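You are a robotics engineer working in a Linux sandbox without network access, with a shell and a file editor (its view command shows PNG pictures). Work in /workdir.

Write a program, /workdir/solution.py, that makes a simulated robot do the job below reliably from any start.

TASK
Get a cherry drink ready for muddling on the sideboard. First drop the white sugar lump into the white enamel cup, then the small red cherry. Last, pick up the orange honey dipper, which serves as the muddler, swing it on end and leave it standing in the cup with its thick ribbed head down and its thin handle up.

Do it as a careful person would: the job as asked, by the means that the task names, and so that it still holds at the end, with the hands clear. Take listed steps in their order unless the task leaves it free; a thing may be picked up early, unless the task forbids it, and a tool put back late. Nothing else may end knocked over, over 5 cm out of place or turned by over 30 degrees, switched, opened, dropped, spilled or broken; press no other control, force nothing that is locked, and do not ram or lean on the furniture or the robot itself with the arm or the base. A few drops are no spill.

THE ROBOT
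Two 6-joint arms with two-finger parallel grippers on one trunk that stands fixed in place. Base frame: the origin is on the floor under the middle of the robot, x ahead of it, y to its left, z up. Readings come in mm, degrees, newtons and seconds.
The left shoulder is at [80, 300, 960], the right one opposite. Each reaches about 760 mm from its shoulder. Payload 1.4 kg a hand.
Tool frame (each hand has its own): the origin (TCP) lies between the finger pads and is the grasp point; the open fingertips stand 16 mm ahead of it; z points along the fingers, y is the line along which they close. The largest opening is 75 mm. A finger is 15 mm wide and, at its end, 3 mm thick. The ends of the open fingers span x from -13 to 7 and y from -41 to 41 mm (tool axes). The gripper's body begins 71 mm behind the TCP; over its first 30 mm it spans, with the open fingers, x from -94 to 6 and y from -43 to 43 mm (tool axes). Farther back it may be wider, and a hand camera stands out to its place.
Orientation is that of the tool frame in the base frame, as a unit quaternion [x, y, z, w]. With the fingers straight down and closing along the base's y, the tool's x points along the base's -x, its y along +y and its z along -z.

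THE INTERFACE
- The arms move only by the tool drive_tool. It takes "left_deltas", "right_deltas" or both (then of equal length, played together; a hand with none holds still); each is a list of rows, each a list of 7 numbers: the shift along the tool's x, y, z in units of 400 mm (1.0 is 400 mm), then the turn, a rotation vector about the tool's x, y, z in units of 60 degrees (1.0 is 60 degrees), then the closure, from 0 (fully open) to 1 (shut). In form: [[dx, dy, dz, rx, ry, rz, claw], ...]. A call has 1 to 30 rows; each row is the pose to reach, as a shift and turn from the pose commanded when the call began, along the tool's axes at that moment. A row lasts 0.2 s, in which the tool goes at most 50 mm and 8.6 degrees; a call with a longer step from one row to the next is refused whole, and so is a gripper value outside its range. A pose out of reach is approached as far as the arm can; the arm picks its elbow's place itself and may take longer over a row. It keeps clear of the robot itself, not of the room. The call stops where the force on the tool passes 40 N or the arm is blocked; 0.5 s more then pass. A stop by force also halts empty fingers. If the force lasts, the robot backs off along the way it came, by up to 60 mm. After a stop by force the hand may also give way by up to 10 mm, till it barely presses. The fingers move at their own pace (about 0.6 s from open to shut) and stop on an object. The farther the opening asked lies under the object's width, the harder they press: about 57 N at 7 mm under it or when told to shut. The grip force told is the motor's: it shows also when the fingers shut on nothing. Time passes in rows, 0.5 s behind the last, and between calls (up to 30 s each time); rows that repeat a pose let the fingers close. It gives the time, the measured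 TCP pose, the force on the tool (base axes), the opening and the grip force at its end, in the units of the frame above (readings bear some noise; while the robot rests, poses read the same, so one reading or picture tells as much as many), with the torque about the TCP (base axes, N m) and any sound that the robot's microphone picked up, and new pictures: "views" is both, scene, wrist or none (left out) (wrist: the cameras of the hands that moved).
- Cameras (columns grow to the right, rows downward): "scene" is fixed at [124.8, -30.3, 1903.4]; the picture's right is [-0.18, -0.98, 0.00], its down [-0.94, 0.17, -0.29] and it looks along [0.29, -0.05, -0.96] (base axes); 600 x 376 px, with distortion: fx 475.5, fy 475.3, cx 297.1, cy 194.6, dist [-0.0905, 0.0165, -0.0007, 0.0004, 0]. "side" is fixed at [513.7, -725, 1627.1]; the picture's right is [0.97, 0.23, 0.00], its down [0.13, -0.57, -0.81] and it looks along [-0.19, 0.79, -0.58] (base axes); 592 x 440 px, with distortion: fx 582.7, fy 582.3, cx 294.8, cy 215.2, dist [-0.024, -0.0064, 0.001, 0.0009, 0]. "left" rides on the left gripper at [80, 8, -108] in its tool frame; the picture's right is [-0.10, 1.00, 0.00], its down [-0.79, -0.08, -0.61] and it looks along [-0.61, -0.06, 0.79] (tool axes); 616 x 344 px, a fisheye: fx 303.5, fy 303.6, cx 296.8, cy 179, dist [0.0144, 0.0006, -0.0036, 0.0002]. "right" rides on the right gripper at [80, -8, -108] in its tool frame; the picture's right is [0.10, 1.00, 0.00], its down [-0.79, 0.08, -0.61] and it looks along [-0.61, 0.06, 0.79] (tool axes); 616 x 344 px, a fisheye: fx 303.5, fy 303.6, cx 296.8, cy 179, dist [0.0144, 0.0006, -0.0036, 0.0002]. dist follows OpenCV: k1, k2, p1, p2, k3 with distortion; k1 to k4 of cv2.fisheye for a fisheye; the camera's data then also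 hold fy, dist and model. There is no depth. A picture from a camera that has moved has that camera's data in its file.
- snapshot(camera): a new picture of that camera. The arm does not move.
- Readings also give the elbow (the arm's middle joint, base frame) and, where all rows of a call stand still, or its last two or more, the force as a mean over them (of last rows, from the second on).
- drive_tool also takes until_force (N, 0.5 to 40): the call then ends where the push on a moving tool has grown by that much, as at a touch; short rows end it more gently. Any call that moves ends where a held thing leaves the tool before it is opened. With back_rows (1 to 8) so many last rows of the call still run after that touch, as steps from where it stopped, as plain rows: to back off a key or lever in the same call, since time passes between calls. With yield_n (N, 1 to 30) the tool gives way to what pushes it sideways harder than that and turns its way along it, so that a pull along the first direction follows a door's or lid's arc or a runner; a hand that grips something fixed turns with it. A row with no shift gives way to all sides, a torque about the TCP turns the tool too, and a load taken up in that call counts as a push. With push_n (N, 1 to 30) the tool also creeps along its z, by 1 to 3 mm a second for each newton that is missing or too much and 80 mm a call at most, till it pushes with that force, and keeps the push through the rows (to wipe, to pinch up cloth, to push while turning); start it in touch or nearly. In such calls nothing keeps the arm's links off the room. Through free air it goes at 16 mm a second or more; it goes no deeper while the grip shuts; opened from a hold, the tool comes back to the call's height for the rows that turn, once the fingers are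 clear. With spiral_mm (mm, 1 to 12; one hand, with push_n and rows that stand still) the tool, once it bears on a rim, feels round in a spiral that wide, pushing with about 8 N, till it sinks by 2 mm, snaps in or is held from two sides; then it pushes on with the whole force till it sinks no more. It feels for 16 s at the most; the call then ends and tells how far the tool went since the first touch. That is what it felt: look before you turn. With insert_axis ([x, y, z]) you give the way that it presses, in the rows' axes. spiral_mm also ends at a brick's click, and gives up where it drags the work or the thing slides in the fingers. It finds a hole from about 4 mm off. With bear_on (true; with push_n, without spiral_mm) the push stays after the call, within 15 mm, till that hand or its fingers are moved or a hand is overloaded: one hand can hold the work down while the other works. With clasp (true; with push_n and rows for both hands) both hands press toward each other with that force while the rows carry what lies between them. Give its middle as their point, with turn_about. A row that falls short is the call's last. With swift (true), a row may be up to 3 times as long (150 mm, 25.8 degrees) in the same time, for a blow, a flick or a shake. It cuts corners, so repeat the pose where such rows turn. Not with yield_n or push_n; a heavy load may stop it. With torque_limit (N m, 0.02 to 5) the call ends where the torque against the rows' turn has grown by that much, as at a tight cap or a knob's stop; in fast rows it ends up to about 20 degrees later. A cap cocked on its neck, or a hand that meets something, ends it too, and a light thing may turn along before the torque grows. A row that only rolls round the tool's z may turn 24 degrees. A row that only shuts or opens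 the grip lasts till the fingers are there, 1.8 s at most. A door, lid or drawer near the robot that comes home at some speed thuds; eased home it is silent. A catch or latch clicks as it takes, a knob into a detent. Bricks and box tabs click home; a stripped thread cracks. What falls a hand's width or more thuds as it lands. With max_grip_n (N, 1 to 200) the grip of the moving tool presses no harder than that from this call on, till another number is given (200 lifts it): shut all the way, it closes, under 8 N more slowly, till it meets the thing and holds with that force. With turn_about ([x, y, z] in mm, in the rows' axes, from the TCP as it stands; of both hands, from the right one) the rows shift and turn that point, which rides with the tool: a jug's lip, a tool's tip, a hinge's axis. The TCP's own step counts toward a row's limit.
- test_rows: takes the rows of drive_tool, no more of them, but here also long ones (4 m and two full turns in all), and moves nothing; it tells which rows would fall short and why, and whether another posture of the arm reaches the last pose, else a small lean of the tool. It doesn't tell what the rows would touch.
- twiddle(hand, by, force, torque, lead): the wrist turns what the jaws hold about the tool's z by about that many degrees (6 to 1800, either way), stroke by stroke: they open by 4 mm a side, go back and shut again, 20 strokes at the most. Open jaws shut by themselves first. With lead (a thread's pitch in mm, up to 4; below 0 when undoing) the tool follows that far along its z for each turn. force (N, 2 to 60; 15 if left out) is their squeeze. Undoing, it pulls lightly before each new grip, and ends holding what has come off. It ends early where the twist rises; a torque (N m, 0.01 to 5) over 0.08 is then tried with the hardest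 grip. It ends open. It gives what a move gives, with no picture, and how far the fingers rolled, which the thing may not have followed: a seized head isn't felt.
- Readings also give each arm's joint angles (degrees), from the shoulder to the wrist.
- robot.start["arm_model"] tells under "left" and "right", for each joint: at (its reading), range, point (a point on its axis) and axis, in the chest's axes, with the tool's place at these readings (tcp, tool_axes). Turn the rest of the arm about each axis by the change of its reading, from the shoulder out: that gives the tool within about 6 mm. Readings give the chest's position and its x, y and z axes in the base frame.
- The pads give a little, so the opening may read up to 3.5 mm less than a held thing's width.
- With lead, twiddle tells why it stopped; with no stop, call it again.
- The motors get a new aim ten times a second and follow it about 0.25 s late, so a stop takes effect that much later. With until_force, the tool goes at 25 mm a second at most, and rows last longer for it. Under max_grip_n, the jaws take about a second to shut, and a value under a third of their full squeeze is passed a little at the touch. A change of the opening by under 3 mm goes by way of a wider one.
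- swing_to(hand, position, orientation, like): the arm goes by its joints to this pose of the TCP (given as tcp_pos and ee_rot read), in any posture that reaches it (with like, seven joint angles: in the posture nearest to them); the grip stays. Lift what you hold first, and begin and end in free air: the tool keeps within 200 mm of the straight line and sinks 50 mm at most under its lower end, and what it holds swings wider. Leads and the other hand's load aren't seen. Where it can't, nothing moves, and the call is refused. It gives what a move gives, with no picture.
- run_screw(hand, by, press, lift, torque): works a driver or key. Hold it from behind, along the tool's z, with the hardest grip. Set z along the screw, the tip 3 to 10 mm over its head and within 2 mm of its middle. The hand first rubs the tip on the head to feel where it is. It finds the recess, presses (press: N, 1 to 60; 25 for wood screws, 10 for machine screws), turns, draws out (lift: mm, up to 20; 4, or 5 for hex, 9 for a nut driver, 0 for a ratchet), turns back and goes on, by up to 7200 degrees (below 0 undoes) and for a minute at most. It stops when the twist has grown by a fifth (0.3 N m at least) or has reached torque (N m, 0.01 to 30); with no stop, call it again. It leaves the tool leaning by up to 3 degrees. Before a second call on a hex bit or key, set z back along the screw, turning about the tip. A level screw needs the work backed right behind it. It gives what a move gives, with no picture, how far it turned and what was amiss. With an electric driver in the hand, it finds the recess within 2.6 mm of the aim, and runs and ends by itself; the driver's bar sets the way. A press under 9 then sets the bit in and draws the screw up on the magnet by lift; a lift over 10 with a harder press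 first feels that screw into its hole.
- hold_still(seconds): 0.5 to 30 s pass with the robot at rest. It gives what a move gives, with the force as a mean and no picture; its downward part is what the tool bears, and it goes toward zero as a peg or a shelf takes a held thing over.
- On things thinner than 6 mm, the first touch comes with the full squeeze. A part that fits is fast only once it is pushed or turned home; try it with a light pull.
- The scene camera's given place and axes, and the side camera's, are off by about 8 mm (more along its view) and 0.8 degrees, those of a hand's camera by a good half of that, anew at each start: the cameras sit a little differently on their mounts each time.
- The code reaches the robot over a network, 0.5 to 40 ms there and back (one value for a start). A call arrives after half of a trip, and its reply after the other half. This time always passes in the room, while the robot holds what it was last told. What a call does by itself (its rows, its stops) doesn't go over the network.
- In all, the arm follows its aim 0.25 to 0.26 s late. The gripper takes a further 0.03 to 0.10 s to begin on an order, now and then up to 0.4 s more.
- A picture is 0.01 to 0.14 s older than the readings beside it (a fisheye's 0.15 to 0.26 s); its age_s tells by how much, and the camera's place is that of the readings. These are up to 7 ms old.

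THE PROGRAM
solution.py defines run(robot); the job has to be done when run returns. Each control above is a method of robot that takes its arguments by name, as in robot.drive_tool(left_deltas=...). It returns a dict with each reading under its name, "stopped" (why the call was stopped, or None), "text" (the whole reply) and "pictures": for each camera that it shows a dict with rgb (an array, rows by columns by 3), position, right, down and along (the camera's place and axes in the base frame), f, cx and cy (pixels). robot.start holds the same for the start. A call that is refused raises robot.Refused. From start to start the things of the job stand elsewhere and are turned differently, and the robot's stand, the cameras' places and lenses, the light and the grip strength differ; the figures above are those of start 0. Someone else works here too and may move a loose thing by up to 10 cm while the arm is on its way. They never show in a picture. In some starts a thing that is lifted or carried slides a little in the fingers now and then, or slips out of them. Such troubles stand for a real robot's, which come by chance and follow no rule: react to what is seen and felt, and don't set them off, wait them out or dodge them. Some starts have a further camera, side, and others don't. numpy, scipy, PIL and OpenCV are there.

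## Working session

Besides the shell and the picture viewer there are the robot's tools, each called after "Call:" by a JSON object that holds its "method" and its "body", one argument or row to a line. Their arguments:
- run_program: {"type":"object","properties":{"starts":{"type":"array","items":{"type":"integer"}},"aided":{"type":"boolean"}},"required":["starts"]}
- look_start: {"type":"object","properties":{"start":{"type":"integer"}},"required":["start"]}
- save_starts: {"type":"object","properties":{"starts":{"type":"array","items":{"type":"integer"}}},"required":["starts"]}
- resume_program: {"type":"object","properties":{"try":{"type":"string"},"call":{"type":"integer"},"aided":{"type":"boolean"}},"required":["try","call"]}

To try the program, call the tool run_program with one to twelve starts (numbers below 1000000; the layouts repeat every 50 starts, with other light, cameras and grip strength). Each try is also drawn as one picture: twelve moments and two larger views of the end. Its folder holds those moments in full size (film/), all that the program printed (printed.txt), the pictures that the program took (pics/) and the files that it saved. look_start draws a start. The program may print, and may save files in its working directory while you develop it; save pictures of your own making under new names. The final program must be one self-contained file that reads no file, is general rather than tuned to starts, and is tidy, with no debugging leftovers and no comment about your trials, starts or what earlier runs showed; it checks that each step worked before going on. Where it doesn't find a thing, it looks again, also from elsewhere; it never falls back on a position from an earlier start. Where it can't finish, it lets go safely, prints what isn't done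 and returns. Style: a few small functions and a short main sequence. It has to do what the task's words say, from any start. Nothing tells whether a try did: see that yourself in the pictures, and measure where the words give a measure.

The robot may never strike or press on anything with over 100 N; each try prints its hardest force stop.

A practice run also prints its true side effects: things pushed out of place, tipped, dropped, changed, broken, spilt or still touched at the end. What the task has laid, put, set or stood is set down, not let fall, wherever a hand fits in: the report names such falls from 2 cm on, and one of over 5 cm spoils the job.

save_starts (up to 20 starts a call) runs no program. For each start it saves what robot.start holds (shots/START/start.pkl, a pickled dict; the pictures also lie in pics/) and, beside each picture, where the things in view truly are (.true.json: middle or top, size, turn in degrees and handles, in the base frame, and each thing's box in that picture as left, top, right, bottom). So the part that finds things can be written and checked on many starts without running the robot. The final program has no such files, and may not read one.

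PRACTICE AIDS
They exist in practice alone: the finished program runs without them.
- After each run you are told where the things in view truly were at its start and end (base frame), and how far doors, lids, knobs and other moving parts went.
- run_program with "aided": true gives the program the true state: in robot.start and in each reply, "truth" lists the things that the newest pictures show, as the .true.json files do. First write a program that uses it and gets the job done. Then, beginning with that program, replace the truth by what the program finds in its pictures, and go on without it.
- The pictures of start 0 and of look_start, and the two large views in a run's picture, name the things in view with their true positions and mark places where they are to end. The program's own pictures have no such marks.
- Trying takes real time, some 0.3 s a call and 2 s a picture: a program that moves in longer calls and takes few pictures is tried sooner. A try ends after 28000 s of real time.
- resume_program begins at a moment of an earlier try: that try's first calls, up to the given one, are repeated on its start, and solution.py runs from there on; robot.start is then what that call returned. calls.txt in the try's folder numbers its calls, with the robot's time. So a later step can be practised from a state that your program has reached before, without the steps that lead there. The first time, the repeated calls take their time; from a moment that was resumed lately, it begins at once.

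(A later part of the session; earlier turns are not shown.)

Call:
{"method": "run_program", "body": {
  "starts": [649,619,601,602,603,604,606,607,608,610,611,612]
}}

```text
start 649: the program ran to its end; ended at 256 s after 254 calls; force stops 0; side effects: none; picture: runs/043_start649/film.png
truly, at the start (base frame, mm): sugar lump middle [656.0, 224.0, 896.0], turned -158.0 degrees; enamel cup middle [696.0, 95.0, 925.0], turned 118.0 degrees; cherry middle [637.0, 278.0, 900.0], turned -83.0 degrees; honey dipper middle [571.0, -192.0, 906.0], turned 34.0 degrees; boiled potato middle [486.0, -290.0, 913.0], turned 72.0 degrees; boiled potato dish middle [546.0, -290.0, 902.0], turned -90.0 degrees; boiled potato middle [546.0, -290.0, 913.0], turned 99.0 degrees; left sideboard drawer middle [538.0, 270.0, 774.0], slid to 0.0 (shut 0.0, open 256.0); right sideboard drawer middle [538.0, -270.0, 774.0], slid to 0.0 (shut 0.0, open 256.0); ricer saucer middle [563.0, -440.0, 910.0], turned -90.0 degrees; boiled potato middle [606.0, -290.0, 913.0], turned 81.0 degrees; potato ricer middle [579.0, -440.0, 983.0], turned -90.0 degrees
truly, at the end (base frame, mm): sugar lump middle [714.0, 86.0, 903.0], turned -18.0 degrees; enamel cup middle [702.0, 97.0, 925.0], turned 115.0 degrees; cherry middle [692.0, 87.0, 902.0], turned -125.0 degrees; honey dipper middle [696.0, 110.0, 958.0], turned 162.0 degrees; boiled potato middle [486.0, -290.0, 913.0], turned 72.0 degrees; boiled potato middle [546.0, -290.0, 913.0], turned 99.0 degrees; boiled potato dish middle [546.0, -290.0, 902.0], turned -90.0 degrees; boiled potato middle [606.0, -290.0, 913.0], turned 81.0 degrees; left sideboard drawer middle [538.0, 270.0, 774.0], slid to 0.0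 (shut 0.0, open 256.0); ricer saucer middle [563.0, -440.0, 910.0], turned -90.0 degrees; right sideboard drawer middle [538.0, -270.0, 774.0], slid to 0.0 (shut 0.0, open 256.0); potato ricer middle [579.0, -440.0, 983.0], turned -90.0 degrees
truly, parts that move: left sideboard drawer slides from 0 (shut) to 256 (open) mm: 0 at the start, 0 to 0 on the way, 0 at the end; right sideboard drawer slides from 0 (shut) to 256 (open) mm: 0 at the start, 0 to 0 on the way, 0 at the end; potato ricer lever turns from 0 (shut) to 98 (open) degrees: 98 at the start, 98 to 98 on the way, 98 at the end; bay leaf drawer slides from 0 (shut) to 98 (open) mm: 0 at the start, 0 to 0 on the way, 0 at the end; vanilla drawer slides from 0 (shut) to 98 (open) mm: 0 at the start, 0 to 0 on the way, 0 at the end; star anise drawer slides from 0 (shut) to 98 (open) mm: 0 at the start, 0 to 0 on the way, 0 at the end; nutmeg drawer slides from 0 (shut) to 98 (open) mm: 0 at the start, 0 to 0 on the way, 0 at the end; cinnamon drawer slides from 0 (shut) to 98 (open) mm: 0 at the start, 0 to 0 on the way, 0 at the end
Trying again: the honey dipper is not where it was.

start 619: the program ran to its end; ended at 265 s after 269 calls; force stops 0; side effects: none; picture: runs/043_start619/film.png
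truly, at the start (base frame, mm): sugar lump middle [650.0, 123.0, 896.0], turned -167.0 degrees; enamel cup middle [672.0, -12.0, 925.0], turned 141.0 degrees; cherry middle [528.0, 119.0, 900.0], turned -69.0 degrees; honey dipper middle [507.0, -61.0, 906.0], turned 180.0 degrees; boiled potato middle [486.0, -340.0, 913.0], turned 72.0 degrees; boiled potato dish middle [546.0, -340.0, 902.0], turned -90.0 degrees; boiled potato middle [546.0, -340.0, 913.0], turned 99.0 degrees; right sideboard drawer middle [538.0, -320.0, 774.0], slid to 0.0 (shut 0.0, open 256.0); left sideboard drawer middle [538.0, 220.0, 774.0], slid to 0.0 (shut 0.0, open 256.0); boiled potato middle [606.0, -340.0, 913.0], turned 81.0 degrees; ricer saucer middle [563.0, -490.0, 910.0], turned -90.0 degrees; potato ricer middle [579.0, -490.0, 983.0], turned -90.0 degrees
truly, at the end (base frame, mm): sugar lump middle [655.0, -3.0, 903.0], turned -179.0 degrees; enamel cup middle [672.0, -12.0, 925.0], turned 141.0 degrees; cherry middle [678.0, -15.0, 904.0], turned -120.0 degrees; honey dipper middle [663.0, -27.0, 963.0], turned -121.0 degrees; boiled potato middle [486.0, -340.0, 913.0], turned 72.0 degrees; boiled potato middle [546.0, -340.0, 913.0], turned 99.0 degrees; boiled potato dish middle [546.0, -340.0, 902.0], turned -90.0 degrees; boiled potato middle [606.0, -340.0, 913.0], turned 81.0 degrees; left sideboard drawer middle [538.0, 220.0, 774.0], slid to 0.0 (shut 0.0, open 256.0); right sideboard drawer middle [538.0, -320.0, 774.0], slid to 0.0 (shut 0.0, open 256.0); ricer saucer middle [563.0, -490.0, 910.0], turned -90.0 degrees; potato ricer middle [579.0, -490.0, 983.0], turned -90.0 degrees
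truly, parts that move: right sideboard drawer slides from 0 (shut) to 256 (open) mm: 0 at the start, 0 to 0 on the way, 0 at the end; left sideboard drawer slides from 0 (shut) to 256 (open) mm: 0 at the start, 0 to 0 on the way, 0 at the end; bay leaf drawer slides from 0 (shut) to 98 (open) mm: 0 at the start, 0 to 0 on the way, 0 at the end; potato ricer lever turns from 0 (shut) to 98 (open) degrees: 98 at the start, 98 to 98 on the way, 98 at the end; vanilla drawer slides from 0 (shut) to 98 (open) mm: 0 at the start, 0 to 0 on the way, 0 at the end; star anise drawer slides from 0 (shut) to 98 (open) mm: 0 at the start, 0 to 0 on the way, 0 at the end; nutmeg drawer slides from 0 (shut) to 98 (open) mm: 0 at the start, 0 to 0 on the way, 0 at the end; cinnamon drawer slides from 0 (shut) to 98 (open) mm: 0 at the start, 0 to 0 on the way, 0 at the end
Trying again: the sugar lump is not where it was.

start 601: the program ran to its end; ended at 250 s after 246 calls; force stops 0; side effects: none; picture: runs/043_start601/film.png
truly, at the start (base frame, mm): sugar lump middle [463.0, 300.0, 896.0], turned 131.0 degrees; enamel cup middle [586.0, 120.0, 925.0], turned -150.0 degrees; cherry middle [702.0, 146.0, 900.0], turned 70.0 degrees; honey dipper middle [706.0, -173.0, 906.0], turned 8.0 degrees; boiled potato middle [486.0, -290.0, 913.0], turned 72.0 degrees; boiled potato dish middle [546.0, -290.0, 902.0], turned -90.0 degrees; boiled potato middle [546.0, -290.0, 913.0], turned 99.0 degrees; left sideboard drawer middle [538.0, 270.0, 774.0], slid to 0.0 (shut 0.0, open 256.0); right sideboard drawer middle [538.0, -270.0, 774.0], slid to 0.0 (shut 0.0, open 256.0); ricer saucer middle [563.0, -440.0, 910.0], turned -90.0 degrees; boiled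 potato middle [606.0, -290.0, 913.0], turned 81.0 degrees; potato ricer middle [579.0, -440.0, 983.0], turned -90.0 degrees
truly, at the end (base frame, mm): sugar lump middle [655.0, 62.0, 900.0], turned 71.0 degrees; enamel cup middle [647.0, 72.0, 925.0], turned -149.0 degrees; cherry middle [663.0, 81.0, 904.0], turned -57.0 degrees; honey dipper middle [634.0, 67.0, 955.0], turned 160.0 degrees; boiled potato middle [486.0, -290.0, 913.0], turned 72.0 degrees; boiled potato middle [546.0, -290.0, 913.0], turned 99.0 degrees; boiled potato dish middle [546.0, -290.0, 902.0], turned -90.0 degrees; boiled potato middle [606.0, -290.0, 913.0], turned 81.0 degrees; left sideboard drawer middle [538.0, 270.0, 774.0], slid to 0.0 (shut 0.0, open 256.0); ricer saucer middle [563.0, -440.0, 910.0], turned -90.0 degrees; right sideboard drawer middle [538.0, -270.0, 774.0], slid to 0.0 (shut 0.0, open 256.0); potato ricer middle [579.0, -440.0, 983.0], turned -90.0 degrees
truly, parts that move: left sideboard drawer slides from 0 (shut) to 256 (open) mm: 0 at the start, 0 to 0 on the way, 0 at the end; right sideboard drawer slides from 0 (shut) to 256 (open) mm: 0 at the start, 0 to 0 on the way, 0 at the end; potato ricer lever turns from 0 (shut) to 98 (open) degrees: 98 at the start, 98 to 98 on the way, 98 at the end; bay leaf drawer slides from 0 (shut) to 98 (open) mm: 0 at the start, 0 to 0 on the way, 0 at the end; vanilla drawer slides from 0 (shut) to 98 (open) mm: 0 at the start, 0 to 0 on the way, 0 at the end; star anise drawer slides from 0 (shut) to 98 (open) mm: 0 at the start, 0 to 0 on the way, 0 at the end; nutmeg drawer slides from 0 (shut) to 98 (open) mm: 0 at the start, 0 to 0 on the way, 0 at the end; cinnamon drawer slides from 0 (shut) to 98 (open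) mm: 0 at the start, 0 to 0 on the way, 0 at the end

start 602: the program ran to its end; ended at 183 s after 187 calls; force stops 0; side effects: none; picture: runs/043_start602/film.png
truly, at the start (base frame, mm): sugar lump middle [404.0, 228.0, 896.0], turned 77.0 degrees; enamel cup middle [501.0, -23.0, 925.0], turned -45.0 degrees; cherry middle [474.0, 79.0, 900.0], turned -84.0 degrees; honey dipper middle [484.0, -134.0, 906.0], turned 179.0 degrees; boiled potato middle [386.0, -390.0, 913.0], turned 72.0 degrees; boiled potato middle [446.0, -390.0, 913.0], turned 99.0 degrees; boiled potato dish middle [446.0, -390.0, 902.0], turned -90.0 degrees; ricer saucer middle [463.0, -540.0, 910.0], turned -90.0 degrees; potato ricer middle [479.0, -540.0, 983.0], turned -90.0 degrees; boiled potato middle [506.0, -390.0, 913.0], turned 81.0 degrees; left sideboard drawer middle [438.0, 170.0, 774.0], slid to 0.0 (shut 0.0, open 256.0); right sideboard drawer middle [438.0, -370.0, 774.0], slid to 0.0 (shut 0.0, open 256.0); potato ricer lever middle [571.0, -540.0, 1211.0], turned to 98.0 degrees (shut 0.0, open 98.0)
truly, at the end (base frame, mm): sugar lump middle [515.0, -31.0, 900.0], turned 58.0 degrees; enamel cup middle [503.0, -26.0, 925.0], turned -43.0 degrees; cherry middle [487.0, -22.0, 904.0], turned 20.0 degrees; honey dipper middle [514.0, -25.0, 956.0], turned 79.0 degrees; boiled potato middle [386.0, -390.0, 913.0], turned 72.0 degrees; boiled potato middle [446.0, -390.0, 913.0], turned 99.0 degrees; boiled potato dish middle [446.0, -390.0, 902.0], turned -90.0 degrees; boiled potato middle [506.0, -390.0, 913.0], turned 81.0 degrees; left sideboard drawer middle [438.0, 170.0, 774.0], slid to 0.0 (shut 0.0, open 256.0);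 right sideboard drawer middle [438.0, -370.0, 774.0], slid to 0.0 (shut 0.0, open 256.0); ricer saucer middle [463.0, -540.0, 910.0], turned -90.0 degrees; potato ricer middle [479.0, -540.0, 983.0], turned -90.0 degrees; potato ricer lever middle [571.0, -540.0, 1211.0], turned to 98.0 degrees (shut 0.0, open 98.0)
truly, parts that move: left sideboard drawer slides from 0 (shut) to 256 (open) mm: 0 at the start, 0 to 0 on the way, 0 at the end; right sideboard drawer slides from 0 (shut) to 256 (open) mm: 0 at the start, 0 to 0 on the way, 0 at the end; potato ricer lever turns from 0 (shut) to 98 (open) degrees: 98 at the start, 98 to 98 on the way, 98 at the end; bay leaf drawer slides from 0 (shut) to 98 (open) mm: 0 at the start, 0 to 0 on the way, 0 at the end; nutmeg drawer slides from 0 (shut) to 98 (open) mm: 0 at the start, 0 to 0 on the way, 0 at the end; dried chilli drawer slides from 0 (shut) to 98 (open) mm: 0 at the start, 0 to 0 on the way, 0 at the end; star anise drawer slides from 0 (shut) to 98 (open) mm: 0 at the start, 0 to 0 on the way, 0 at the end; vanilla drawer slides from 0 (shut) to 98 (open) mm: 0 at the start, 0 to 0 on the way, 0 at the end

start 603: the program ran to its end; ended at 190 s after 191 calls; force stops 0; side effects: none; picture: runs/043_start603/film.png
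truly, at the start (base frame, mm): sugar lump middle [385.0, 140.0, 896.0], turned 50.0 degrees; enamel cup middle [445.0, 40.0, 925.0], turned 7.0 degrees; cherry middle [532.0, 119.0, 900.0], turned 45.0 degrees; honey dipper middle [454.0, -194.0, 906.0], turned 80.0 degrees; boiled potato middle [436.0, -340.0, 913.0], turned 72.0 degrees; boiled potato dish middle [496.0, -340.0, 902.0], turned -90.0 degrees; boiled potato middle [496.0, -340.0, 913.0], turned 99.0 degrees; right sideboard drawer middle [488.0, -320.0, 774.0], slid to 0.0 (shut 0.0, open 256.0); left sideboard drawer middle [488.0, 220.0, 774.0], slid to 0.0 (shut 0.0, open 256.0); boiled potato middle [556.0, -340.0, 913.0], turned 81.0 degrees; ricer saucer middle [513.0, -490.0, 910.0], turned -90.0 degrees; potato ricer middle [529.0, -490.0, 983.0], turned -90.0 degrees
truly, at the end (base frame, mm): sugar lump middle [457.0, 40.0, 900.0], turned 85.0 degrees; enamel cup middle [447.0, 40.0, 925.0], turned 11.0 degrees; cherry middle [428.0, 36.0, 905.0], turned 133.0 degrees; honey dipper middle [455.0, 46.0, 956.0], turned 90.0 degrees; boiled potato middle [436.0, -340.0, 913.0], turned 72.0 degrees; boiled potato middle [496.0, -340.0, 913.0], turned 99.0 degrees; boiled potato dish middle [496.0, -340.0, 902.0], turned -90.0 degrees; boiled potato middle [556.0, -340.0, 913.0], turned 81.0 degrees; left sideboard drawer middle [488.0, 220.0, 774.0], slid to 0.0 (shut 0.0, open 256.0); right sideboard drawer middle [488.0, -320.0, 774.0], slid to 0.0 (shut 0.0, open 256.0); ricer saucer middle [513.0, -490.0, 910.0], turned -90.0 degrees; potato ricer middle [529.0, -490.0, 983.0], turned -90.0 degrees
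truly, parts that move: right sideboard drawer slides from 0 (shut) to 256 (open) mm: 0 at the start, 0 to 0 on the way, 0 at the end; left sideboard drawer slides from 0 (shut) to 256 (open) mm: 0 at the start, 0 to 0 on the way, 0 at the end; potato ricer lever turns from 0 (shut) to 98 (open) degrees: 98 at the start, 98 to 98 on the way, 98 at the end; bay leaf drawer slides from 0 (shut) to 98 (open) mm: 0 at the start, 0 to 0 on the way, 0 at the end; nutmeg drawer slides from 0 (shut) to 98 (open) mm: 0 at the start, 0 to 0 on the way, 0 at the end; vanilla drawer slides from 0 (shut) to 98 (open) mm: 0 at the start, 0 to 0 on the way, 0 at the end; star anise drawer slides from 0 (shut) to 98 (open) mm: 0 at the start, 0 to 0 on the way, 0 at the end; cinnamon drawer slides from 0 (shut) to 98 (open) mm: 0 at the start, 0 to 0 on the way, 0 at the end

start 604: the program ran to its end; ended at 256 s after 257 calls; force stops 0; side effects: none; picture: runs/043_start604/film.png
truly, at the start (base frame, mm): sugar lump middle [433.0, 185.0, 896.0], turned 124.0 degrees; enamel cup middle [591.0, 80.0, 925.0], turned -114.0 degrees; cherry middle [533.0, 260.0, 900.0], turned 127.0 degrees; honey dipper middle [643.0, -32.0, 906.0], turned 8.0 degrees; boiled potato middle [436.0, -290.0, 913.0], turned 72.0 degrees; boiled potato dish middle [496.0, -290.0, 902.0], turned -90.0 degrees; boiled potato middle [496.0, -290.0, 913.0], turned 99.0 degrees; right sideboard drawer middle [488.0, -270.0, 774.0], slid to 0.0 (shut 0.0, open 256.0); left sideboard drawer middle [488.0, 270.0, 774.0], slid to 0.0 (shut 0.0, open 256.0); boiled potato middle [556.0, -290.0, 913.0], turned 81.0 degrees; ricer saucer middle [513.0, -440.0, 910.0], turned -90.0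 degrees; potato ricer middle [529.0, -440.0, 983.0], turned -90.0 degrees
truly, at the end (base frame, mm): sugar lump middle [582.0, 71.0, 900.0], turned 72.0 degrees; enamel cup middle [586.0, 77.0, 925.0], turned -111.0 degrees; cherry middle [605.0, 85.0, 904.0], turned 124.0 degrees; honey dipper middle [581.0, 91.0, 955.0], turned 71.0 degrees; boiled potato middle [436.0, -290.0, 913.0], turned 72.0 degrees; boiled potato middle [496.0, -290.0, 913.0], turned 99.0 degrees; boiled potato dish middle [496.0, -290.0, 902.0], turned -90.0 degrees; boiled potato middle [556.0, -290.0, 913.0], turned 81.0 degrees; ricer saucer middle [513.0, -440.0, 910.0], turned -90.0 degrees; left sideboard drawer middle [488.0, 270.0, 774.0], slid to 0.0 (shut 0.0, open 256.0); right sideboard drawer middle [488.0, -270.0, 774.0], slid to 0.0 (shut 0.0, open 256.0); potato ricer middle [529.0, -440.0, 983.0], turned -90.0 degrees; potato ricer lever middle [621.0, -440.0, 1211.0], turned to 98.0 degrees (shut 0.0, open 98.0)
truly, parts that move: right sideboard drawer slides from 0 (shut) to 256 (open) mm: 0 at the start, 0 to 0 on the way, 0 at the end; left sideboard drawer slides from 0 (shut) to 256 (open) mm: 0 at the start, 0 to 0 on the way, 0 at the end; potato ricer lever turns from 0 (shut) to 98 (open) degrees: 98 at the start, 98 to 98 on the way, 98 at the end; bay leaf drawer slides from 0 (shut) to 98 (open) mm: 0 at the start, 0 to 0 on the way, 0 at the end; nutmeg drawer slides from 0 (shut) to 98 (open) mm: 0 at the start, 0 to 0 on the way, 0 at the end; vanilla drawer slides from 0 (shut) to 98 (open) mm: 0 at the start, 0 to 0 on the way, 0 at the end; star anise drawer slides from 0 (shut) to 98 (open) mm: 0 at the start, 0 to 0 on the way, 0 at the end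; cinnamon drawer slides from 0 (shut) to 98 (open) mm: 0 at the start, 0 to 0 on the way, 0 at the end
Trying again: the honey dipper is not where it was.

start 606: the program ran to its end; ended at 1184 s after 1114 calls; force stops 0; side effects: none; picture: runs/043_start606/film.png
truly, at the start (base frame, mm): sugar lump middle [554.0, 25.0, 896.0], turned -75.0 degrees; enamel cup middle [670.0, -57.0, 925.0], turned -107.0 degrees; cherry middle [534.0, 171.0, 900.0], turned -169.0 degrees; honey dipper middle [476.0, -205.0, 906.0], turned 114.0 degrees; boiled potato middle [536.0, -440.0, 913.0], turned 72.0 degrees; boiled potato dish middle [596.0, -440.0, 902.0], turned -90.0 degrees; boiled potato middle [596.0, -440.0, 913.0], turned 99.0 degrees; right sideboard drawer middle [588.0, -420.0, 774.0], slid to 0.0 (shut 0.0, open 256.0); left sideboard drawer middle [588.0, 120.0, 774.0], slid to 0.0 (shut 0.0, open 256.0); boiled potato middle [656.0, -440.0, 913.0], turned 81.0 degrees; ricer saucer middle [613.0, -590.0, 910.0], turned -90.0 degrees; potato ricer middle [629.0, -590.0, 983.0], turned -90.0 degrees
truly, at the end (base frame, mm): sugar lump middle [683.0, -52.0, 900.0], turned -93.0 degrees; enamel cup middle [675.0, -62.0, 925.0], turned -99.0 degrees; cherry middle [681.0, -73.0, 904.0], turned 60.0 degrees; honey dipper middle [677.0, -46.0, 958.0], turned 109.0 degrees; boiled potato middle [536.0, -440.0, 913.0], turned 72.0 degrees; boiled potato middle [596.0, -440.0, 913.0], turned 99.0 degrees; boiled potato dish middle [596.0, -440.0, 902.0], turned -90.0 degrees; left sideboard drawer middle [588.0, 120.0, 774.0], slid to 0.0 (shut 0.0, open 256.0); boiled potato middle [656.0, -440.0, 913.0], turned 81.0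 degrees
truly, parts that move: right sideboard drawer slides from 0 (shut) to 256 (open) mm: 0 at the start, 0 to 0 on the way, 0 at the end; left sideboard drawer slides from 0 (shut) to 256 (open) mm: 0 at the start, 0 to 0 on the way, 0 at the end; nutmeg drawer slides from 0 (shut) to 98 (open) mm: 0 at the start, 0 to 0 on the way, 0 at the end; bay leaf drawer slides from 0 (shut) to 98 (open) mm: 0 at the start, 0 to 0 on the way, 0 at the end; cinnamon drawer slides from 0 (shut) to 98 (open) mm: 0 at the start, 0 to 0 on the way, 0 at the end; star anise drawer slides from 0 (shut) to 98 (open) mm: 0 at the start, 0 to 0 on the way, 0 at the end; stock cube drawer slides from 0 (shut) to 98 (open) mm: 0 at the start, 0 to 0 on the way, 0 at the end; liquorice root drawer slides from 0 (shut) to 98 (open) mm: 0 at the start, 0 to 0 on the way, 0 at the end
Trying again: the right hand is held up.
Trying again: the right hand is held up.

start 607: the program ran to its end; ended at 197 s after 202 calls; force stops 0; side effects: none; picture: runs/043_start607/film.png
truly, at the start (base frame, mm): sugar lump middle [524.0, 241.0, 896.0], turned -24.0 degrees; enamel cup middle [589.0, 78.0, 925.0], turned 169.0 degrees; cherry middle [612.0, 240.0, 900.0], turned -57.0 degrees; honey dipper middle [508.0, 90.0, 906.0], turned 92.0 degrees; boiled potato middle [436.0, -290.0, 913.0], turned 72.0 degrees; boiled potato dish middle [496.0, -290.0, 902.0], turned -90.0 degrees; boiled potato middle [496.0, -290.0, 913.0], turned 99.0 degrees; left sideboard drawer middle [488.0, 270.0, 774.0], slid to 0.0 (shut 0.0, open 256.0); right sideboard drawer middle [488.0, -270.0, 774.0], slid to 0.0 (shut 0.0, open 256.0); ricer saucer middle [513.0, -440.0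, 910.0], turned -90.0 degrees; boiled potato middle [556.0, -290.0, 913.0], turned 81.0 degrees; potato ricer middle [529.0, -440.0, 983.0], turned -90.0 degrees
truly, at the end (base frame, mm): sugar lump middle [605.0, 71.0, 900.0], turned -28.0 degrees; enamel cup middle [592.0, 79.0, 925.0], turned 168.0 degrees; cherry middle [572.0, 78.0, 904.0], turned 160.0 degrees; honey dipper middle [583.0, 90.0, 952.0], turned 152.0 degrees; boiled potato middle [436.0, -290.0, 913.0], turned 72.0 degrees; boiled potato middle [496.0, -290.0, 913.0], turned 99.0 degrees; boiled potato dish middle [496.0, -290.0, 902.0], turned -90.0 degrees; boiled potato middle [556.0, -290.0, 913.0], turned 81.0 degrees; left sideboard drawer middle [488.0, 270.0, 774.0], slid to 0.0 (shut 0.0, open 256.0); ricer saucer middle [513.0, -440.0, 910.0], turned -90.0 degrees; right sideboard drawer middle [488.0, -270.0, 774.0], slid to 0.0 (shut 0.0, open 256.0); potato ricer middle [529.0, -440.0, 983.0], turned -90.0 degrees; potato ricer lever middle [621.0, -440.0, 1211.0], turned to 98.0 degrees (shut 0.0, open 98.0)
truly, parts that move: left sideboard drawer slides from 0 (shut) to 256 (open) mm: 0 at the start, 0 to 0 on the way, 0 at the end; right sideboard drawer slides from 0 (shut) to 256 (open) mm: 0 at the start, 0 to 0 on the way, 0 at the end; potato ricer lever turns from 0 (shut) to 98 (open) degrees: 98 at the start, 98 to 98 on the way, 98 at the end; bay leaf drawer slides from 0 (shut) to 98 (open) mm: 0 at the start, 0 to 0 on the way, 0 at the end; nutmeg drawer slides from 0 (shut) to 98 (open) mm: 0 at the start, 0 to 0 on the way, 0 at the end; vanilla drawer slides from 0 (shut) to 98 (open) mm: 0 at the start, 0 to 0 on the way, 0 at the end; star anise drawer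 slides from 0 (shut) to 98 (open) mm: 0 at the start, 0 to 0 on the way, 0 at the end; cinnamon drawer slides from 0 (shut) to 98 (open) mm: 0 at the start, 0 to 0 on the way, 0 at the end
Trying again: the sugar lump is not where it was.

start 608: the program ran to its end; ended at 236 s after 238 calls; force stops 0; side effects: none; picture: runs/043_start608/film.png
truly, at the start (base frame, mm): sugar lump middle [338.0, 91.0, 896.0], turned -97.0 degrees; enamel cup middle [582.0, 18.0, 925.0], turned -18.0 degrees; cherry middle [613.0, 184.0, 900.0], turned 111.0 degrees; honey dipper middle [558.0, -137.0, 906.0], turned 26.0 degrees; boiled potato middle [386.0, -290.0, 913.0], turned 72.0 degrees; ricer saucer middle [463.0, -440.0, 910.0], turned -90.0 degrees; potato ricer middle [479.0, -440.0, 983.0], turned -90.0 degrees; left sideboard drawer middle [438.0, 270.0, 774.0], slid to 0.0 (shut 0.0, open 256.0); boiled potato middle [446.0, -290.0, 913.0], turned 99.0 degrees; boiled potato dish middle [446.0, -290.0, 902.0], turned -90.0 degrees; boiled potato middle [506.0, -290.0, 913.0], turned 81.0 degrees; potato ricer lever middle [571.0, -440.0, 1211.0], turned to 98.0 degrees (shut 0.0, open 98.0); right sideboard drawer middle [438.0, -270.0, 774.0], slid to 0.0 (shut 0.0, open 256.0)
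truly, at the end (base frame, mm): sugar lump middle [596.0, 3.0, 907.0], turned 27.0 degrees; enamel cup middle [588.0, 14.0, 925.0], turned -17.0 degrees; cherry middle [589.0, 22.0, 904.0], turned 22.0 degrees; honey dipper middle [582.0, -2.0, 971.0], turned -156.0 degrees; boiled potato middle [386.0, -290.0, 913.0], turned 72.0 degrees; boiled potato middle [446.0, -290.0, 913.0], turned 99.0 degrees; boiled potato dish middle [446.0, -290.0, 902.0], turned -90.0 degrees; boiled potato middle [506.0, -290.0, 913.0], turned 81.0 degrees; ricer saucer middle [463.0, -440.0, 910.0], turned -90.0 degrees; potato ricer middle [479.0, -440.0, 983.0], turned -90.0 degrees; right sideboard drawer middle [438.0, -270.0, 774.0], slid to 0.0 (shut 0.0, open 256.0); left sideboard drawer middle [438.0, 270.0, 774.0], slid to 0.0 (shut 0.0, open 256.0); potato ricer lever middle [571.0, -440.0, 1211.0], turned to 98.0 degrees (shut 0.0, open 98.0)
truly, parts that move: left sideboard drawer slides from 0 (shut) to 256 (open) mm: 0 at the start, 0 to 0 on the way, 0 at the end; potato ricer lever turns from 0 (shut) to 98 (open) degrees: 98 at the start, 98 to 98 on the way, 98 at the end; right sideboard drawer slides from 0 (shut) to 256 (open) mm: 0 at the start, 0 to 0 on the way, 0 at the end; bay leaf drawer slides from 0 (shut) to 98 (open) mm: 0 at the start, 0 to 0 on the way, 0 at the end; nutmeg drawer slides from 0 (shut) to 98 (open) mm: 0 at the start, 0 to 0 on the way, 0 at the end; cinnamon drawer slides from 0 (shut) to 98 (open) mm: 0 at the start, 0 to 0 on the way, 0 at the end; dried chilli drawer slides from 0 (shut) to 98 (open) mm: 0 at the start, 0 to 0 on the way, 0 at the end; vanilla drawer slides from 0 (shut) to 98 (open) mm: 0 at the start, 0 to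 0 on the way, 0 at the end

start 610: the program ran to its end; ended at 247 s after 240 calls; force stops 0; side effects: none; picture: runs/043_start610/film.png
truly, at the start (base frame, mm): sugar lump middle [386.0, 160.0, 896.0], turned 116.0 degrees; enamel cup middle [583.0, 18.0, 925.0], turned -64.0 degrees; cherry middle [483.0, 107.0, 900.0], turned -72.0 degrees; honey dipper middle [604.0, -93.0, 906.0], turned 40.0 degrees; boiled potato middle [436.0, -340.0, 913.0], turned 72.0 degrees; boiled potato dish middle [496.0, -340.0, 902.0], turned -90.0 degrees; boiled potato middle [496.0, -340.0, 913.0], turned 99.0 degrees; right sideboard drawer middle [488.0, -320.0, 774.0], slid to 0.0 (shut 0.0, open 256.0); left sideboard drawer middle [488.0, 220.0, 774.0], slid to 0.0 (shut 0.0, open 256.0); boiled potato middle [556.0, -340.0, 913.0], turned 81.0 degrees; ricer saucer middle [513.0, -490.0, 910.0], turned -90.0 degrees; potato ricer middle [529.0, -490.0, 983.0], turned -90.0 degrees
truly, at the end (base frame, mm): sugar lump middle [574.0, 28.0, 900.0], turned -42.0 degrees; enamel cup middle [584.0, 18.0, 925.0], turned -64.0 degrees; cherry middle [580.0, 2.0, 904.0], turned -2.0 degrees; honey dipper middle [599.0, 16.0, 953.0], turned -42.0 degrees; boiled potato middle [436.0, -340.0, 913.0], turned 72.0 degrees; boiled potato middle [496.0, -340.0, 913.0], turned 99.0 degrees; boiled potato dish middle [496.0, -340.0, 902.0], turned -90.0 degrees; boiled potato middle [556.0, -340.0, 913.0], turned 81.0 degrees; left sideboard drawer middle [488.0, 220.0, 774.0], slid to 0.0 (shut 0.0, open 256.0); right sideboard drawer middle [488.0, -320.0, 774.0], slid to 0.0 (shut 0.0, open 256.0); ricer saucer middle [513.0, -490.0, 910.0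], turned -90.0 degrees; potato ricer middle [529.0, -490.0, 983.0], turned -90.0 degrees; potato ricer lever middle [621.0, -490.0, 1211.0], turned to 98.0 degrees (shut 0.0, open 98.0)
truly, parts that move: right sideboard drawer slides from 0 (shut) to 256 (open) mm: 0 at the start, 0 to 0 on the way, 0 at the end; left sideboard drawer slides from 0 (shut) to 256 (open) mm: 0 at the start, 0 to 0 on the way, 0 at the end; potato ricer lever turns from 0 (shut) to 98 (open) degrees: 98 at the start, 98 to 98 on the way, 98 at the end; bay leaf drawer slides from 0 (shut) to 98 (open) mm: 0 at the start, 0 to 0 on the way, 0 at the end; nutmeg drawer slides from 0 (shut) to 98 (open) mm: 0 at the start, 0 to 0 on the way, 0 at the end; vanilla drawer slides from 0 (shut) to 98 (open) mm: 0 at the start, 0 to 0 on the way, 0 at the end; star anise drawer slides from 0 (shut) to 98 (open) mm: 0 at the start, 0 to 0 on the way, 0 at the end; cinnamon drawer slides from 0 (shut) to 98 (open) mm: 0 at the start, 0 to 0 on the way, 0 at the end
Trying again: the sugar lump is not where it was.

start 611: the program ran to its end; ended at 305 s after 288 calls; force stops 0; side effects: none; picture: runs/043_start611/film.png
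truly, at the start (base frame, mm): sugar lump middle [538.0, 40.0, 896.0], turned 59.0 degrees; enamel cup middle [518.0, -45.0, 925.0], turned 179.0 degrees; cherry middle [463.0, 167.0, 900.0], turned -10.0 degrees; honey dipper middle [538.0, -197.0, 906.0], turned -140.0 degrees; boiled potato middle [436.0, -440.0, 913.0], turned 72.0 degrees; boiled potato dish middle [496.0, -440.0, 902.0], turned -90.0 degrees; boiled potato middle [496.0, -440.0, 913.0], turned 99.0 degrees; right sideboard drawer middle [488.0, -420.0, 774.0], slid to 0.0 (shut 0.0, open 256.0); left sideboard drawer middle [488.0, 120.0, 774.0], slid to 0.0 (shut 0.0, open 256.0); boiled potato middle [556.0, -440.0, 913.0], turned 81.0 degrees; ricer saucer middle [513.0, -590.0, 910.0], turned -90.0 degrees; potato ricer middle [529.0, -590.0, 983.0], turned -90.0 degrees
truly, at the end (base frame, mm): sugar lump middle [451.0, -22.0, 900.0], turned 49.0 degrees; enamel cup middle [446.0, -10.0, 925.0], turned 179.0 degrees; cherry middle [457.0, 6.0, 904.0], turned 15.0 degrees; honey dipper middle [442.0, -20.0, 956.0], turned -169.0 degrees; boiled potato middle [436.0, -440.0, 913.0], turned 72.0 degrees; boiled potato middle [496.0, -440.0, 913.0], turned 99.0 degrees; boiled potato dish middle [496.0, -440.0, 902.0], turned -90.0 degrees; left sideboard drawer middle [488.0, 120.0, 774.0], slid to 0.0 (shut 0.0, open 256.0); boiled potato middle [556.0, -440.0, 913.0], turned 81.0 degrees; right sideboard drawer middle [488.0, -420.0, 774.0], slid to 0.0 (shut 0.0, open 256.0)
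truly, parts that move: right sideboard drawer slides from 0 (shut) to 256 (open) mm: 0 at the start, 0 to 0 on the way, 0 at the end; left sideboard drawer slides from 0 (shut) to 256 (open) mm: 0 at the start, 0 to 0 on the way, 0 at the end; bay leaf drawer slides from 0 (shut) to 98 (open) mm: 0 at the start, 0 to 0 on the way, 0 at the end; star anise drawer slides from 0 (shut) to 98 (open) mm: 0 at the start, 0 to 0 on the way, 0 at the end; cinnamon drawer slides from 0 (shut) to 98 (open) mm: 0 at the start, 0 to 0 on the way, 0 at the end; vanilla drawer slides from 0 (shut) to 98 (open) mm: 0 at the start, 0 to 0 on the way, 0 at the end; potato ricer lever turns from 0 (shut) to 98 (open) degrees: 98 at the start, 98 to 98 on the way, 98 at the end; nutmeg drawer slides from 0 (shut) to 98 (open) mm: 0 at the start, 0 to 0 on the way, 0 at the end
Trying again: the way to the sugar lump is no longer clear.
Trying again: the honey dipper has slipped out.
Trying again: the honey dipper has slipped out.

start 612: the program ran to its end; ended at 250 s after 239 calls; force stops 0; side effects: none; picture: runs/043_start612/film.png
truly, at the start (base frame, mm): sugar lump middle [432.0, 179.0, 896.0], turned -117.0 degrees; enamel cup middle [639.0, 10.0, 925.0], turned 29.0 degrees; cherry middle [541.0, 308.0, 900.0], turned 56.0 degrees; honey dipper middle [427.0, -159.0, 906.0], turned -109.0 degrees; boiled potato middle [436.0, -290.0, 913.0], turned 72.0 degrees; boiled potato dish middle [496.0, -290.0, 902.0], turned -90.0 degrees; boiled potato middle [496.0, -290.0, 913.0], turned 99.0 degrees; left sideboard drawer middle [488.0, 270.0, 774.0], slid to 0.0 (shut 0.0, open 256.0); right sideboard drawer middle [488.0, -270.0, 774.0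], slid to 0.0 (shut 0.0, open 256.0); ricer saucer middle [513.0, -440.0, 910.0], turned -90.0 degrees; boiled potato middle [556.0, -290.0, 913.0], turned 81.0 degrees; potato ricer middle [529.0, -440.0, 983.0], turned -90.0 degrees
truly, at the end (base frame, mm): sugar lump middle [644.0, 26.0, 903.0], turned -112.0 degrees; enamel cup middle [639.0, 10.0, 925.0], turned 29.0 degrees; cherry middle [646.0, 5.0, 904.0], turned -15.0 degrees; honey dipper middle [625.0, 15.0, 963.0], turned 158.0 degrees; boiled potato middle [436.0, -290.0, 913.0], turned 72.0 degrees; boiled potato middle [496.0, -290.0, 913.0], turned 99.0 degrees; boiled potato dish middle [496.0, -290.0, 902.0], turned -90.0 degrees; boiled potato middle [556.0, -290.0, 913.0], turned 81.0 degrees; ricer saucer middle [513.0, -440.0, 910.0], turned -90.0 degrees; left sideboard drawer middle [488.0, 270.0, 774.0], slid to 0.0 (shut 0.0, open 256.0); potato ricer middle [529.0, -440.0, 983.0], turned -90.0 degrees; right sideboard drawer middle [488.0, -270.0, 774.0], slid to 0.0 (shut 0.0, open 256.0); potato ricer lever middle [621.0, -440.0, 1211.0], turned to 98.0 degrees (shut 0.0, open 98.0)
truly, parts that move: left sideboard drawer slides from 0 (shut) to 256 (open) mm: 0 at the start, 0 to 0 on the way, 0 at the end; right sideboard drawer slides from 0 (shut) to 256 (open) mm: 0 at the start, 0 to 0 on the way, 0 at the end; potato ricer lever turns from 0 (shut) to 98 (open) degrees: 98 at the start, 98 to 98 on the way, 98 at the end; bay leaf drawer slides from 0 (shut) to 98 (open) mm: 0 at the start, 0 to 0 on the way, 0 at the end; nutmeg drawer slides from 0 (shut) to 98 (open) mm: 0 at the start, 0 to 0 on the way, 0 at the end; vanilla drawer slides from 0 (shut) to 98 (open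) mm: 0 at the start, 0 to 0 on the way, 0 at the end; star anise drawer slides from 0 (shut) to 98 (open) mm: 0 at the start, 0 to 0 on the way, 0 at the end; cinnamon drawer slides from 0 (shut) to 98 (open) mm: 0 at the start, 0 to 0 on the way, 0 at the end
```

```bash
cd /workdir; grep -c . runs/043_start606/calls.txt; grep -v 'snapshot\|hold_still\|drive_tool$\|swing_to$' runs/043_start606/calls.txt | head; ls runs/043_start606/pics | grep -c scene.png
```

```text
1114
72
```

View /workdir/runs/043_start606/film.png

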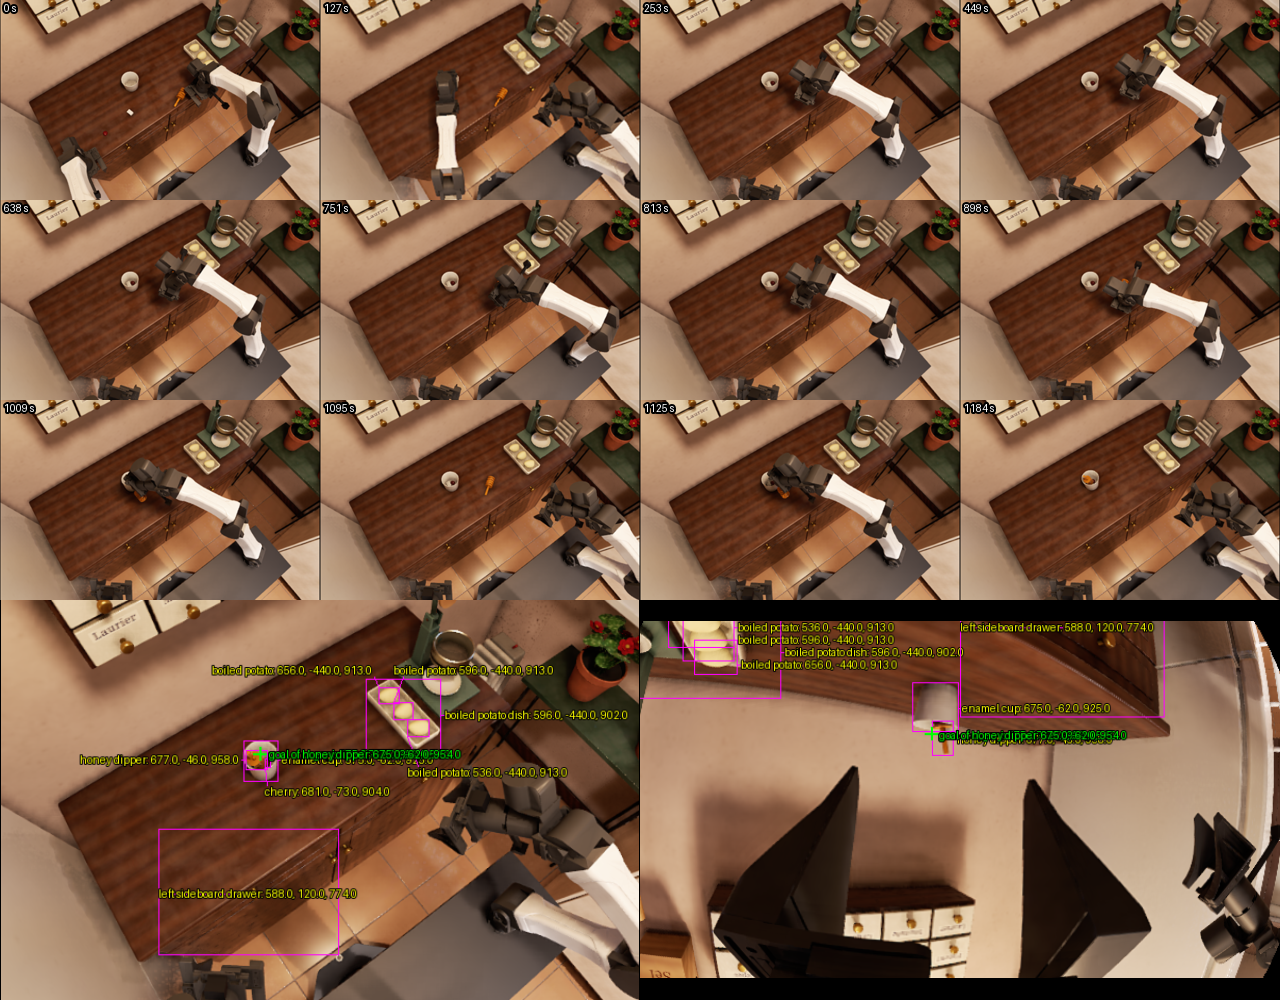

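```bash
cd /workdir && python3 - <<'E'
import glob,json,cv2,numpy as np,os
fs=sorted(glob.glob('runs/043_start606/pics/*_scene.png'),key=lambda f:int(os.path.basename(f).split('_')[0]))
fs=[f for f in fs if int(os.path.basename(f).split('_')[0])>125][:35]
ims=[]
for f in fs:
    im=cv2.imread(f)[70:260,200:460].copy(); im=cv2.resize(im,(208,152),interpolation=cv2.INTER_AREA); cv2.putText(im,os.path.basename(f).split('_')[0],(2,14),0,0.5,(0,255,0),1); ims.append(im)
cv2.imwrite('dev/a.jpg',np.vstack([np.hstack(ims[i:i+7]) for i in range(0,35,7)]))
E
```

```text
(no output)
```

View /workdir/dev/a.jpg

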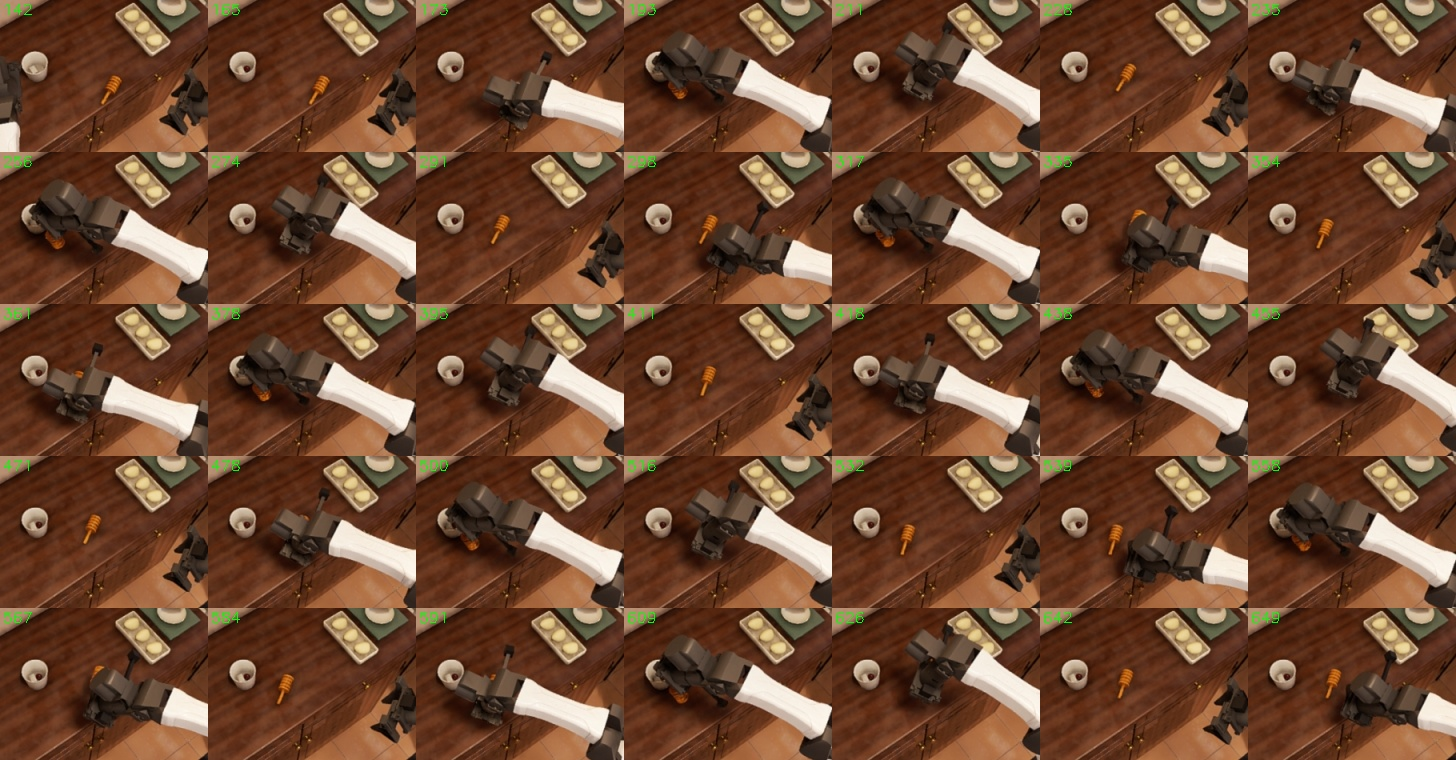

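```bash
cd /workdir; cmp solution.py dev/final_candidate3.py && echo same; wc solution.py; ls runs | tail -20; ls runs/043_start606 | head
```

```text
same
 1480  8689 69555 solution.py
043_start604
043_start606
043_start607
043_start608
043_start610
043_start611
043_start612
043_start619
043_start649
m0
m1
m11
m19
m2
m3
m4
m41
m5
m6
m9
calls.txt
film
film.png
pics
printed.txt
solution.py
```

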